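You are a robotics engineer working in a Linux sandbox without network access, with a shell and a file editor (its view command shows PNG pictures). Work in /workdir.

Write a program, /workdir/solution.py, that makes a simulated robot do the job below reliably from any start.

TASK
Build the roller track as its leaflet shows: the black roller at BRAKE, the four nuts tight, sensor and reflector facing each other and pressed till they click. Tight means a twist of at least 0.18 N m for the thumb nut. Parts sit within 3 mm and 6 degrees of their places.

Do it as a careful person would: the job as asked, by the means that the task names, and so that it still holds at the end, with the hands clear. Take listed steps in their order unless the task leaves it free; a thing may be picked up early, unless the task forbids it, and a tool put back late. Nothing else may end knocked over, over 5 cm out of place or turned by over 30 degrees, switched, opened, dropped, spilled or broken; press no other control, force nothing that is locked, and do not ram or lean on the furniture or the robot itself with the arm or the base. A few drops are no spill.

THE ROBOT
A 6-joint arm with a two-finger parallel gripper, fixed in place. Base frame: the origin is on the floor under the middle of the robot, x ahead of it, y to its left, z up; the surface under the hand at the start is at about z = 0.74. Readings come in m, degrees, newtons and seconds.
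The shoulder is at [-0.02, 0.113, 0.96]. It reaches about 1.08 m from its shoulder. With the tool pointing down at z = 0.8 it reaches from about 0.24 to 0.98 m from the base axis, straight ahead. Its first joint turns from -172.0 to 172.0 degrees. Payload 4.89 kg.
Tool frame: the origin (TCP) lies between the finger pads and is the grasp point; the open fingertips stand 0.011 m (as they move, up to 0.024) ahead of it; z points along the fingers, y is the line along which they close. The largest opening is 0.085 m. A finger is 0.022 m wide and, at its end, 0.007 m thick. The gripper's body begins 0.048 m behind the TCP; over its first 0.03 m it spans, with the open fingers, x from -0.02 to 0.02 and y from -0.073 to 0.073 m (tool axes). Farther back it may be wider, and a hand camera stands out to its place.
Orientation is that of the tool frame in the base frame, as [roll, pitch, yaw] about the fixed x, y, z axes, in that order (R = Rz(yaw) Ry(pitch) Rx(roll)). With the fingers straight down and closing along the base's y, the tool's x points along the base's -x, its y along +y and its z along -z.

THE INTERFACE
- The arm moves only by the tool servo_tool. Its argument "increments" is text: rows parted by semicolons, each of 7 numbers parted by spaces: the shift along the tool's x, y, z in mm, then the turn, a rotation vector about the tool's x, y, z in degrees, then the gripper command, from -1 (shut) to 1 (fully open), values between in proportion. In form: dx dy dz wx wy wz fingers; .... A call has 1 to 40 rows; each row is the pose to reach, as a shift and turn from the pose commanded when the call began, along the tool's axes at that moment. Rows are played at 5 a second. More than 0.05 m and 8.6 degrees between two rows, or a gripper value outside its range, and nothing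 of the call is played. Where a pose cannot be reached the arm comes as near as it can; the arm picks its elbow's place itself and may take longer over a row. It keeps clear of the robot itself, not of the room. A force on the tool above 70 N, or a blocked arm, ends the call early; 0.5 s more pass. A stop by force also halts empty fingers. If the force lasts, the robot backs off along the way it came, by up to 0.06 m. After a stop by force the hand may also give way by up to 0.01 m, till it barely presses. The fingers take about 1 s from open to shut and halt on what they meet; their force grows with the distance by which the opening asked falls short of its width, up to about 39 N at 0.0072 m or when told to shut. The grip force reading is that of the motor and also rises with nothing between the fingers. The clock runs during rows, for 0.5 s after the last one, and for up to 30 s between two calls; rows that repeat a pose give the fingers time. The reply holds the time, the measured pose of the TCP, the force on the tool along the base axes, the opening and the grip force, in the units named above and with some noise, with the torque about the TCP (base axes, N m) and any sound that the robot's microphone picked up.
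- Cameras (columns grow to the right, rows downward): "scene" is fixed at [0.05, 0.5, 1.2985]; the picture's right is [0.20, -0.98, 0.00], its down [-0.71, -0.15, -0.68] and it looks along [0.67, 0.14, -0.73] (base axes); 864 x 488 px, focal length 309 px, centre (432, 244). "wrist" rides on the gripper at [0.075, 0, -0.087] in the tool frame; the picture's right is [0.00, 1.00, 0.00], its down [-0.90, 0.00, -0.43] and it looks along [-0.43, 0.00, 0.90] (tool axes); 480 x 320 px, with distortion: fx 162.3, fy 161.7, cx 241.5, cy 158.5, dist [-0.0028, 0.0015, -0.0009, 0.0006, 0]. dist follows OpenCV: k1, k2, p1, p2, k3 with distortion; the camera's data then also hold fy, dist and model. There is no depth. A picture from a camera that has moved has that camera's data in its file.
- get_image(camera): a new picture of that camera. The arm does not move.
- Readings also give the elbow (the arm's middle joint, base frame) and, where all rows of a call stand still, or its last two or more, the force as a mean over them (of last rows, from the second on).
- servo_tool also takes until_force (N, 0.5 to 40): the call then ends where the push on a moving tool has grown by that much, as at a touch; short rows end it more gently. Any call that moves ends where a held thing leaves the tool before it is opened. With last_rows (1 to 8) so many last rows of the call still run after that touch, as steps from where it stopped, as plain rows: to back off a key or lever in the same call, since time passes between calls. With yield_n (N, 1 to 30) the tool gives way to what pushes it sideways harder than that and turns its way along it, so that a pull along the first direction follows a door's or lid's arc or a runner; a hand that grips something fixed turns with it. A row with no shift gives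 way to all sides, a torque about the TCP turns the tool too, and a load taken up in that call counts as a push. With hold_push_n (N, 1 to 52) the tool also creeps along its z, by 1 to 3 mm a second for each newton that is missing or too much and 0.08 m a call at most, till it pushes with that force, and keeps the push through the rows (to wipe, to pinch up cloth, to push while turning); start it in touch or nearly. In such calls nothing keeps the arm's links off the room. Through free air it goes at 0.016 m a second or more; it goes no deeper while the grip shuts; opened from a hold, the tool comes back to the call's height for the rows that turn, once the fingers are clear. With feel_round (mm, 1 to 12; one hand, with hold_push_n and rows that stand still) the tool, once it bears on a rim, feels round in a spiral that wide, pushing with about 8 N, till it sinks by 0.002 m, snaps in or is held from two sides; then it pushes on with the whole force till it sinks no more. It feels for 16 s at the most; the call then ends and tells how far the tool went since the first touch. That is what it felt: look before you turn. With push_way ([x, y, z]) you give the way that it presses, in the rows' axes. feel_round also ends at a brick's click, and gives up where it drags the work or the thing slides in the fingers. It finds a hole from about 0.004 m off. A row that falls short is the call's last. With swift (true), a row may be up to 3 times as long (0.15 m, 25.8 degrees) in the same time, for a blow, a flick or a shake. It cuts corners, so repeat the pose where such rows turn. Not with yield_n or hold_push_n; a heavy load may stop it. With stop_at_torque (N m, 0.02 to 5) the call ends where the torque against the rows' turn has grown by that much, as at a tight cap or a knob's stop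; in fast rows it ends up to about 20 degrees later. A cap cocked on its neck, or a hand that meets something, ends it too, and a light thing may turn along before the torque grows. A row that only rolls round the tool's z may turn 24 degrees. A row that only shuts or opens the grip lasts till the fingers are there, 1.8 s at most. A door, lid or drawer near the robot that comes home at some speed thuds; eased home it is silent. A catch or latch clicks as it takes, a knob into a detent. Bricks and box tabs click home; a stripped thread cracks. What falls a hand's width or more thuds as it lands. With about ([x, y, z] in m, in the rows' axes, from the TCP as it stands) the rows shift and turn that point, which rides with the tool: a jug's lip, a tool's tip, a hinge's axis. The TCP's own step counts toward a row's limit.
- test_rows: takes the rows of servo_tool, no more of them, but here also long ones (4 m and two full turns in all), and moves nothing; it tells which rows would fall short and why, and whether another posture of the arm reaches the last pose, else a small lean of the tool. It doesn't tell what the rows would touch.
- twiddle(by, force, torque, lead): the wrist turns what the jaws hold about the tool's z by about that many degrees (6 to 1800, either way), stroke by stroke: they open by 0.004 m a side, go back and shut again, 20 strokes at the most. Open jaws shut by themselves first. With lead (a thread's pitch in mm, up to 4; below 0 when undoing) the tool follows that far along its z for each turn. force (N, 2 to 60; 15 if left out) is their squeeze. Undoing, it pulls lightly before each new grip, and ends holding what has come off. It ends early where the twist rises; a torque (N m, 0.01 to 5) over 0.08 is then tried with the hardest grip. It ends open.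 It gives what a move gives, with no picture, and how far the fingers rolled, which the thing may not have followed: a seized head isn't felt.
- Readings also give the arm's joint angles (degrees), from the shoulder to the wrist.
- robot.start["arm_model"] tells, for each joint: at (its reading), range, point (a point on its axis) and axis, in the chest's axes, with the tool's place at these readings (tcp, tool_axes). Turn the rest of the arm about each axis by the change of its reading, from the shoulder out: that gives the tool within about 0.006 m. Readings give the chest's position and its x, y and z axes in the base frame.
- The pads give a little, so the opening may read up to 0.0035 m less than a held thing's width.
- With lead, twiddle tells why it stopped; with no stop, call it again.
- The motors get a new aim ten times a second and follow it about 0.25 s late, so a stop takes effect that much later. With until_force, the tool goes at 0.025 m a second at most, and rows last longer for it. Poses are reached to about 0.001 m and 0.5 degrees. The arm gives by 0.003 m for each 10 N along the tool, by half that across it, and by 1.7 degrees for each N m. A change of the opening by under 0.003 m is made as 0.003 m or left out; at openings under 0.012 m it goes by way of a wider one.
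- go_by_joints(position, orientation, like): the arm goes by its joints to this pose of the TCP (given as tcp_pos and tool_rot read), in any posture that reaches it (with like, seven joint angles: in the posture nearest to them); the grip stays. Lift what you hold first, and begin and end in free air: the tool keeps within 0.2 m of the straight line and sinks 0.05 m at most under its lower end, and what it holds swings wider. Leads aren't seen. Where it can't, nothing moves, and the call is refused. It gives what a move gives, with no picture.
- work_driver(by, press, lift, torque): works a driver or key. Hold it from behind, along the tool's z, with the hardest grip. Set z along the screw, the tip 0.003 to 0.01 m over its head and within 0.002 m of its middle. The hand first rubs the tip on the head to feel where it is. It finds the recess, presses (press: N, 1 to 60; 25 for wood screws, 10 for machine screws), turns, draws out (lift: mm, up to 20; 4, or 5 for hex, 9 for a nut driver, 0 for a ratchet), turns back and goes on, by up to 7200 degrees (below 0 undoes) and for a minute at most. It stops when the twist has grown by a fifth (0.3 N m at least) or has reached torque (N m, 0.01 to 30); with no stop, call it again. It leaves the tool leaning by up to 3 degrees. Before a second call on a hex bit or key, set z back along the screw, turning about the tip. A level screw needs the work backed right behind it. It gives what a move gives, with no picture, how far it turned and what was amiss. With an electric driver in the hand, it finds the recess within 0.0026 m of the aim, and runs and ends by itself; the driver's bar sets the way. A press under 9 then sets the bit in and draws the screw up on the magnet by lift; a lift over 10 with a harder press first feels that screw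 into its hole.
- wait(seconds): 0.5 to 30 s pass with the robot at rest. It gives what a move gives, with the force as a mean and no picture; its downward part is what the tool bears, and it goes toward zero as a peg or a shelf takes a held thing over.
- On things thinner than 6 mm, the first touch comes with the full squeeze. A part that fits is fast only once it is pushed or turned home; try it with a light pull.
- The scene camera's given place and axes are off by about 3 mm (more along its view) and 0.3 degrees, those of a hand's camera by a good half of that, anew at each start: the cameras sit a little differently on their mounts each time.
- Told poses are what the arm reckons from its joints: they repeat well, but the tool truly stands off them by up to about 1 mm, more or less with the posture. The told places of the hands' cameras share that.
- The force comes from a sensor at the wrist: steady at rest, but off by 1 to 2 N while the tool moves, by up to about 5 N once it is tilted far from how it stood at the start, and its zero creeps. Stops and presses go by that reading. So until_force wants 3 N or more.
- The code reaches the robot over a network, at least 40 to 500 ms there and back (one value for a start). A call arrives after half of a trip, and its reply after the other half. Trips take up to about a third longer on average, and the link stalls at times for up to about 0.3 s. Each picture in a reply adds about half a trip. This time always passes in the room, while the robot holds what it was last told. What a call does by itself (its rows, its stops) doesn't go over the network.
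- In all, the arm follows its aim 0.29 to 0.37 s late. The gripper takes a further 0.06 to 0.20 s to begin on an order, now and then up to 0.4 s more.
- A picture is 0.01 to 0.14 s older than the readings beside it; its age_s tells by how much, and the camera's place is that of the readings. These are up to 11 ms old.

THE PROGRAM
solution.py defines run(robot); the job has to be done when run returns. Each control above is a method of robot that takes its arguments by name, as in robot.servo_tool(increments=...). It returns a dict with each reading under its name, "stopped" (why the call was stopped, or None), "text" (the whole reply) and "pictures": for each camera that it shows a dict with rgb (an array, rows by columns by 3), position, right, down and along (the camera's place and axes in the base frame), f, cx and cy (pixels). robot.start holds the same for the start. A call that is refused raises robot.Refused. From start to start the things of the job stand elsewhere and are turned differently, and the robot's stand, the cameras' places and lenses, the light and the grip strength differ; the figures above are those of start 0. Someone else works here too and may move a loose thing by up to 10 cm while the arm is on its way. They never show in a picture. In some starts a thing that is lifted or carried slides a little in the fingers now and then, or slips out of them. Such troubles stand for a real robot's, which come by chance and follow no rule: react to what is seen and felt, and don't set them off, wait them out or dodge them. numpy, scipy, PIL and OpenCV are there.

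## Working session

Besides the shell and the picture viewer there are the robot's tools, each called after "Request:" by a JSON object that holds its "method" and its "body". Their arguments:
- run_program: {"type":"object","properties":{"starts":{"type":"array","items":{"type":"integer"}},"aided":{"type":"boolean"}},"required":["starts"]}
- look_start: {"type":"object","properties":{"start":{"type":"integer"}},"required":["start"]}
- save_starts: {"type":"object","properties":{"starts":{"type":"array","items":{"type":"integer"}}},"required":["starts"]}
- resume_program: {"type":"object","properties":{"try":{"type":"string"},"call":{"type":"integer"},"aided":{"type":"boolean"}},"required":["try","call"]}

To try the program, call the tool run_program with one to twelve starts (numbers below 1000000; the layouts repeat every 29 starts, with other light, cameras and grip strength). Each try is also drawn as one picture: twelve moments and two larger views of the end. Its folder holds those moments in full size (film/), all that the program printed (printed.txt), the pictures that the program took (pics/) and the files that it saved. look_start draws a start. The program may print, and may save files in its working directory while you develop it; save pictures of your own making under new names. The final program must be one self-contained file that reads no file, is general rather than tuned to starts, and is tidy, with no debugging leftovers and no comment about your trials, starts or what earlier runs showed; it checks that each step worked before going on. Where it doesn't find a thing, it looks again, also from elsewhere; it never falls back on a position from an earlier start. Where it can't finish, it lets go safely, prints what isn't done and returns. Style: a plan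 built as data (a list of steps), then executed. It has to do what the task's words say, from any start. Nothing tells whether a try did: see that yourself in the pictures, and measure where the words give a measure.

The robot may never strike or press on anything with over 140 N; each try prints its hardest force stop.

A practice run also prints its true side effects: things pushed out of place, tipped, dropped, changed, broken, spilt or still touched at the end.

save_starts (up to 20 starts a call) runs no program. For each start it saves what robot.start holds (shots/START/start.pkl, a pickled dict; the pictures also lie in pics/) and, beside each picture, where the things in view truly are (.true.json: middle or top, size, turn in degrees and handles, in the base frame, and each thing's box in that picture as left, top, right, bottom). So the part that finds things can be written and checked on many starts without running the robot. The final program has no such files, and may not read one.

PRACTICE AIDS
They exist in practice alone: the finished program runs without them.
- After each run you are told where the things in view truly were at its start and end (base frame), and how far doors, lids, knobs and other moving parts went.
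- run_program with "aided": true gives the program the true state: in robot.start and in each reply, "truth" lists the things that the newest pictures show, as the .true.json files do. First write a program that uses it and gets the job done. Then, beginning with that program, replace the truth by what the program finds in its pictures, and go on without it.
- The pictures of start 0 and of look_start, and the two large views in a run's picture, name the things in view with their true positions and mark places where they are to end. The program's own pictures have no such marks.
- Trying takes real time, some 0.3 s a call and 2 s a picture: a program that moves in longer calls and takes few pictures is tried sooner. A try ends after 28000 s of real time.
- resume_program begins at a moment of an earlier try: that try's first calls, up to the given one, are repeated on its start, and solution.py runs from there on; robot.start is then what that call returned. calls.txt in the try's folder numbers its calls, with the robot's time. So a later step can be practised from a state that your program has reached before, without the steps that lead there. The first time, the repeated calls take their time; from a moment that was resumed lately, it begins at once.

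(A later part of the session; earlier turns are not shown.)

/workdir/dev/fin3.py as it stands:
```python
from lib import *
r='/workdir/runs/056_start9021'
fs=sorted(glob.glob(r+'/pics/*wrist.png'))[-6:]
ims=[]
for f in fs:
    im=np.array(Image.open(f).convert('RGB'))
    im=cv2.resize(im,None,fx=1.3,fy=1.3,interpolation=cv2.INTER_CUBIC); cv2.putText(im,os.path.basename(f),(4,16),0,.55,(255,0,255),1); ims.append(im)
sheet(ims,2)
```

View /workdir/dev/c_054_055.png

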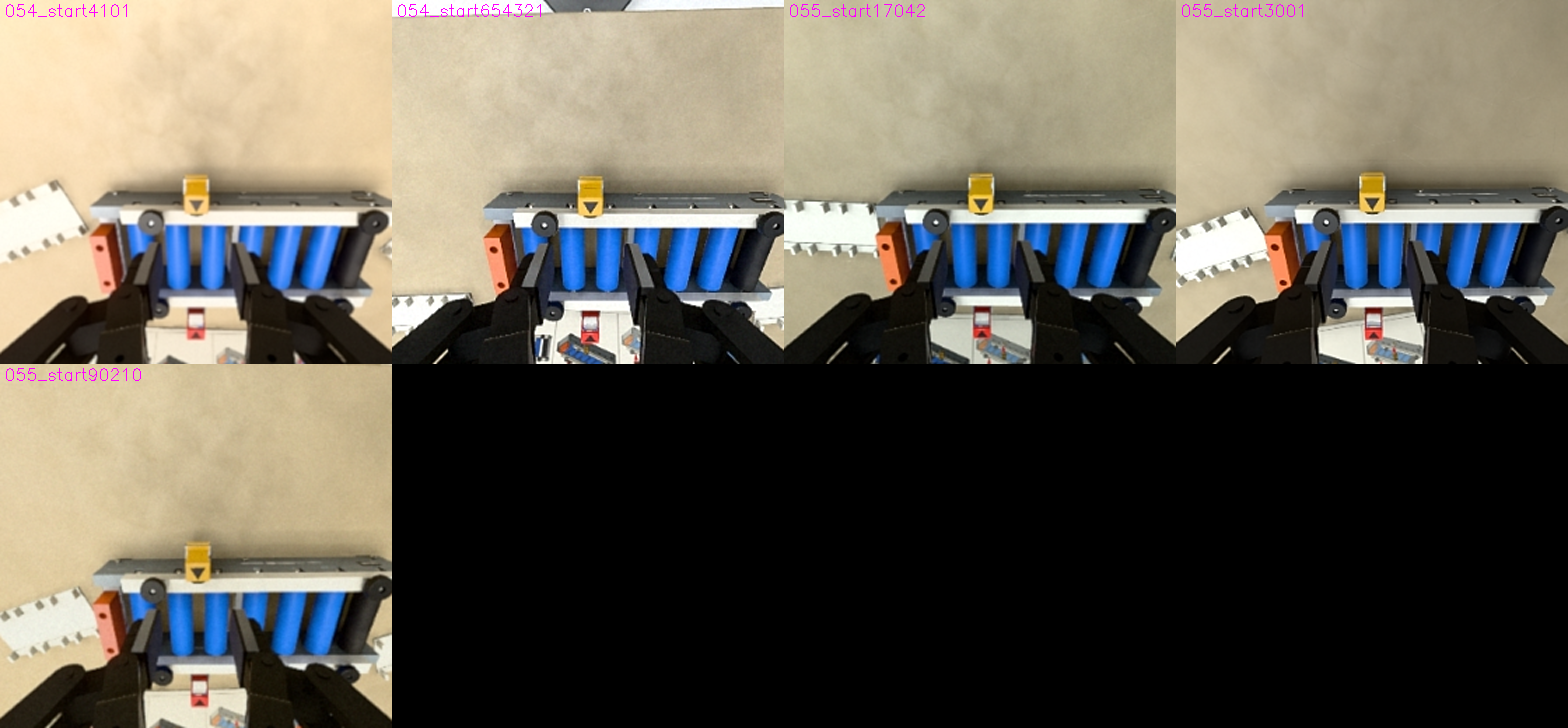

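View /workdir/dev/c_9021.png

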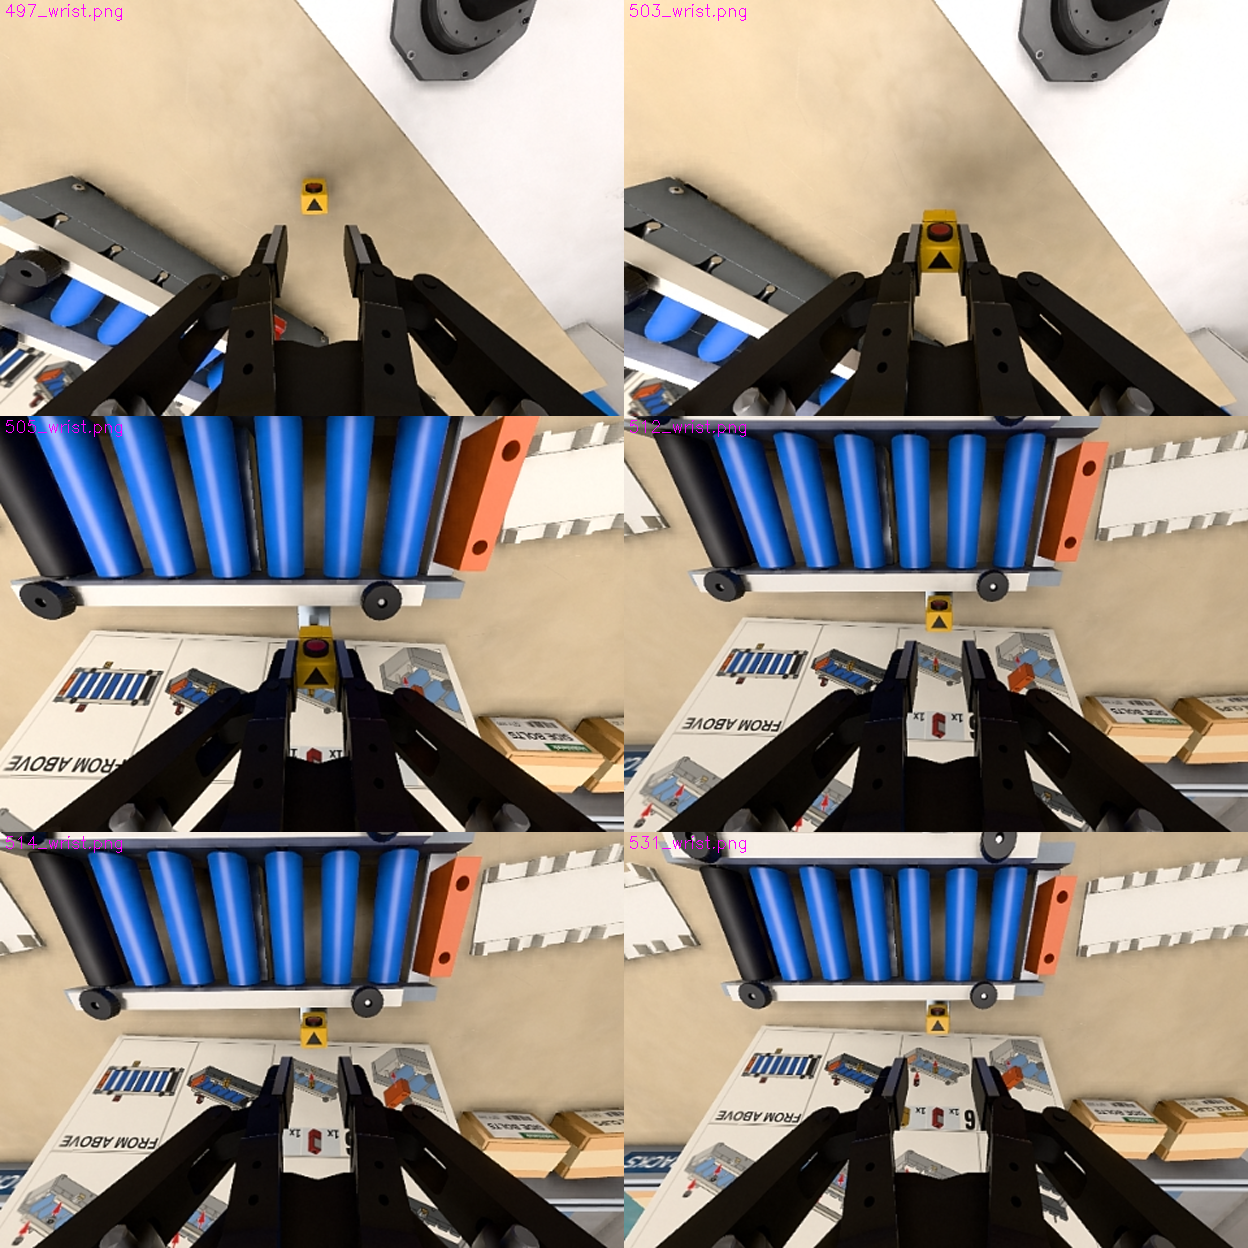

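```bash
cd /workdir/dev; sed -i 's/\[-6:\]/[-12:-6]/' fin3.py; rm -f c.png; python3 fin3.py; cp c.png c_9021b.png
```

```text
(no output)
```

View /workdir/dev/c_9021b.png

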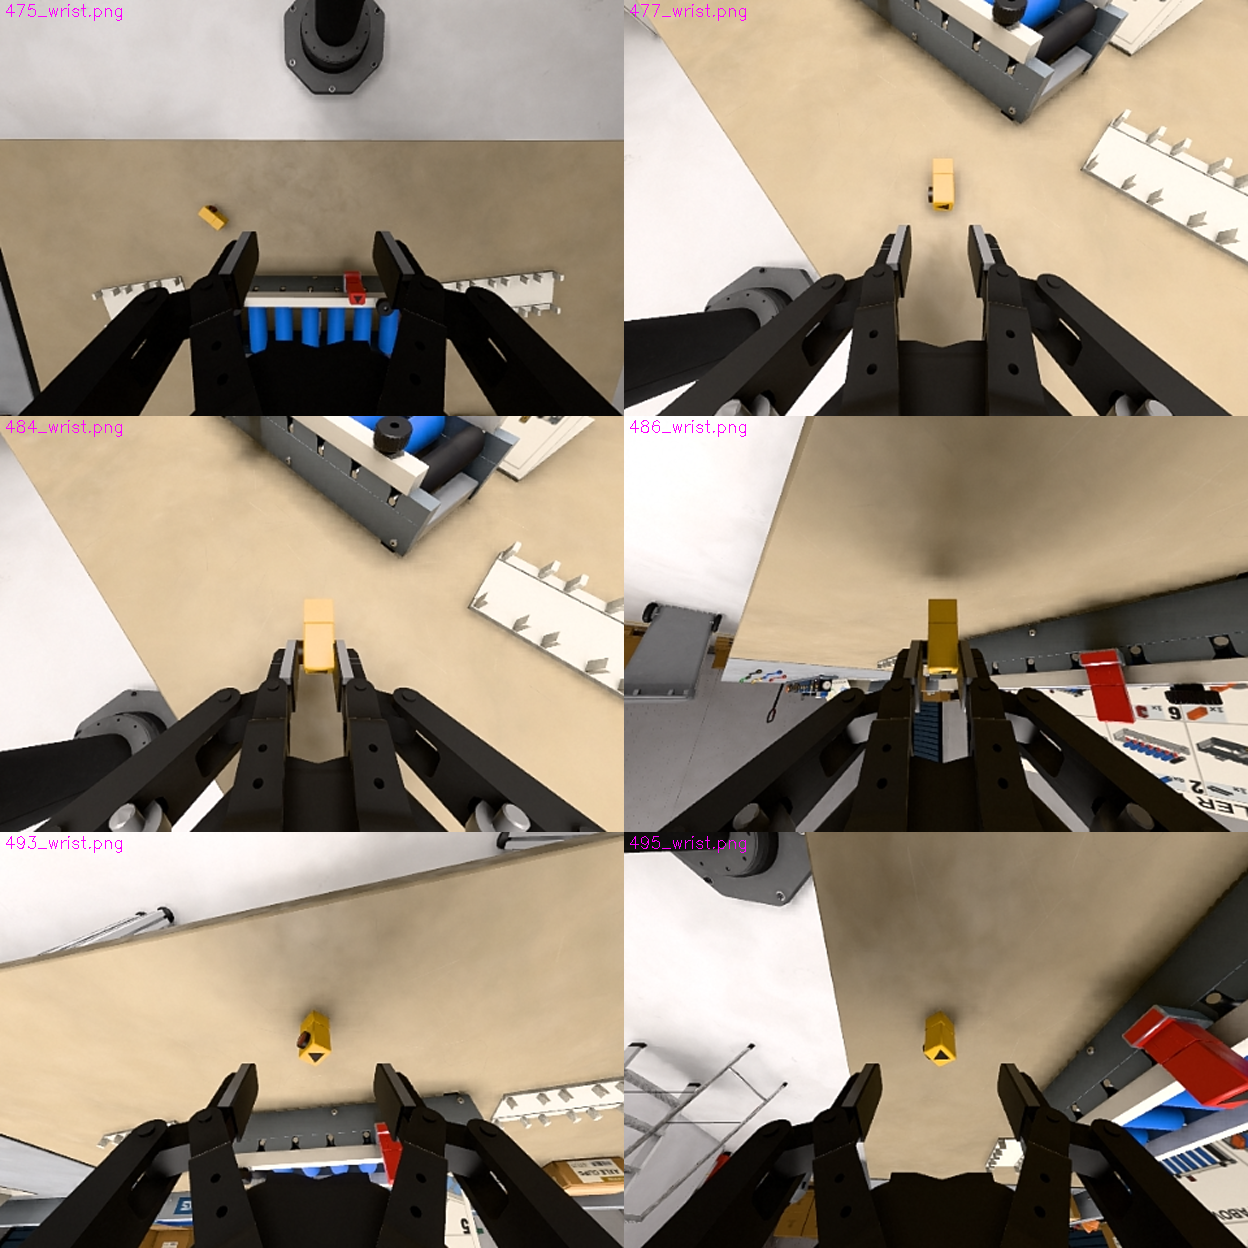

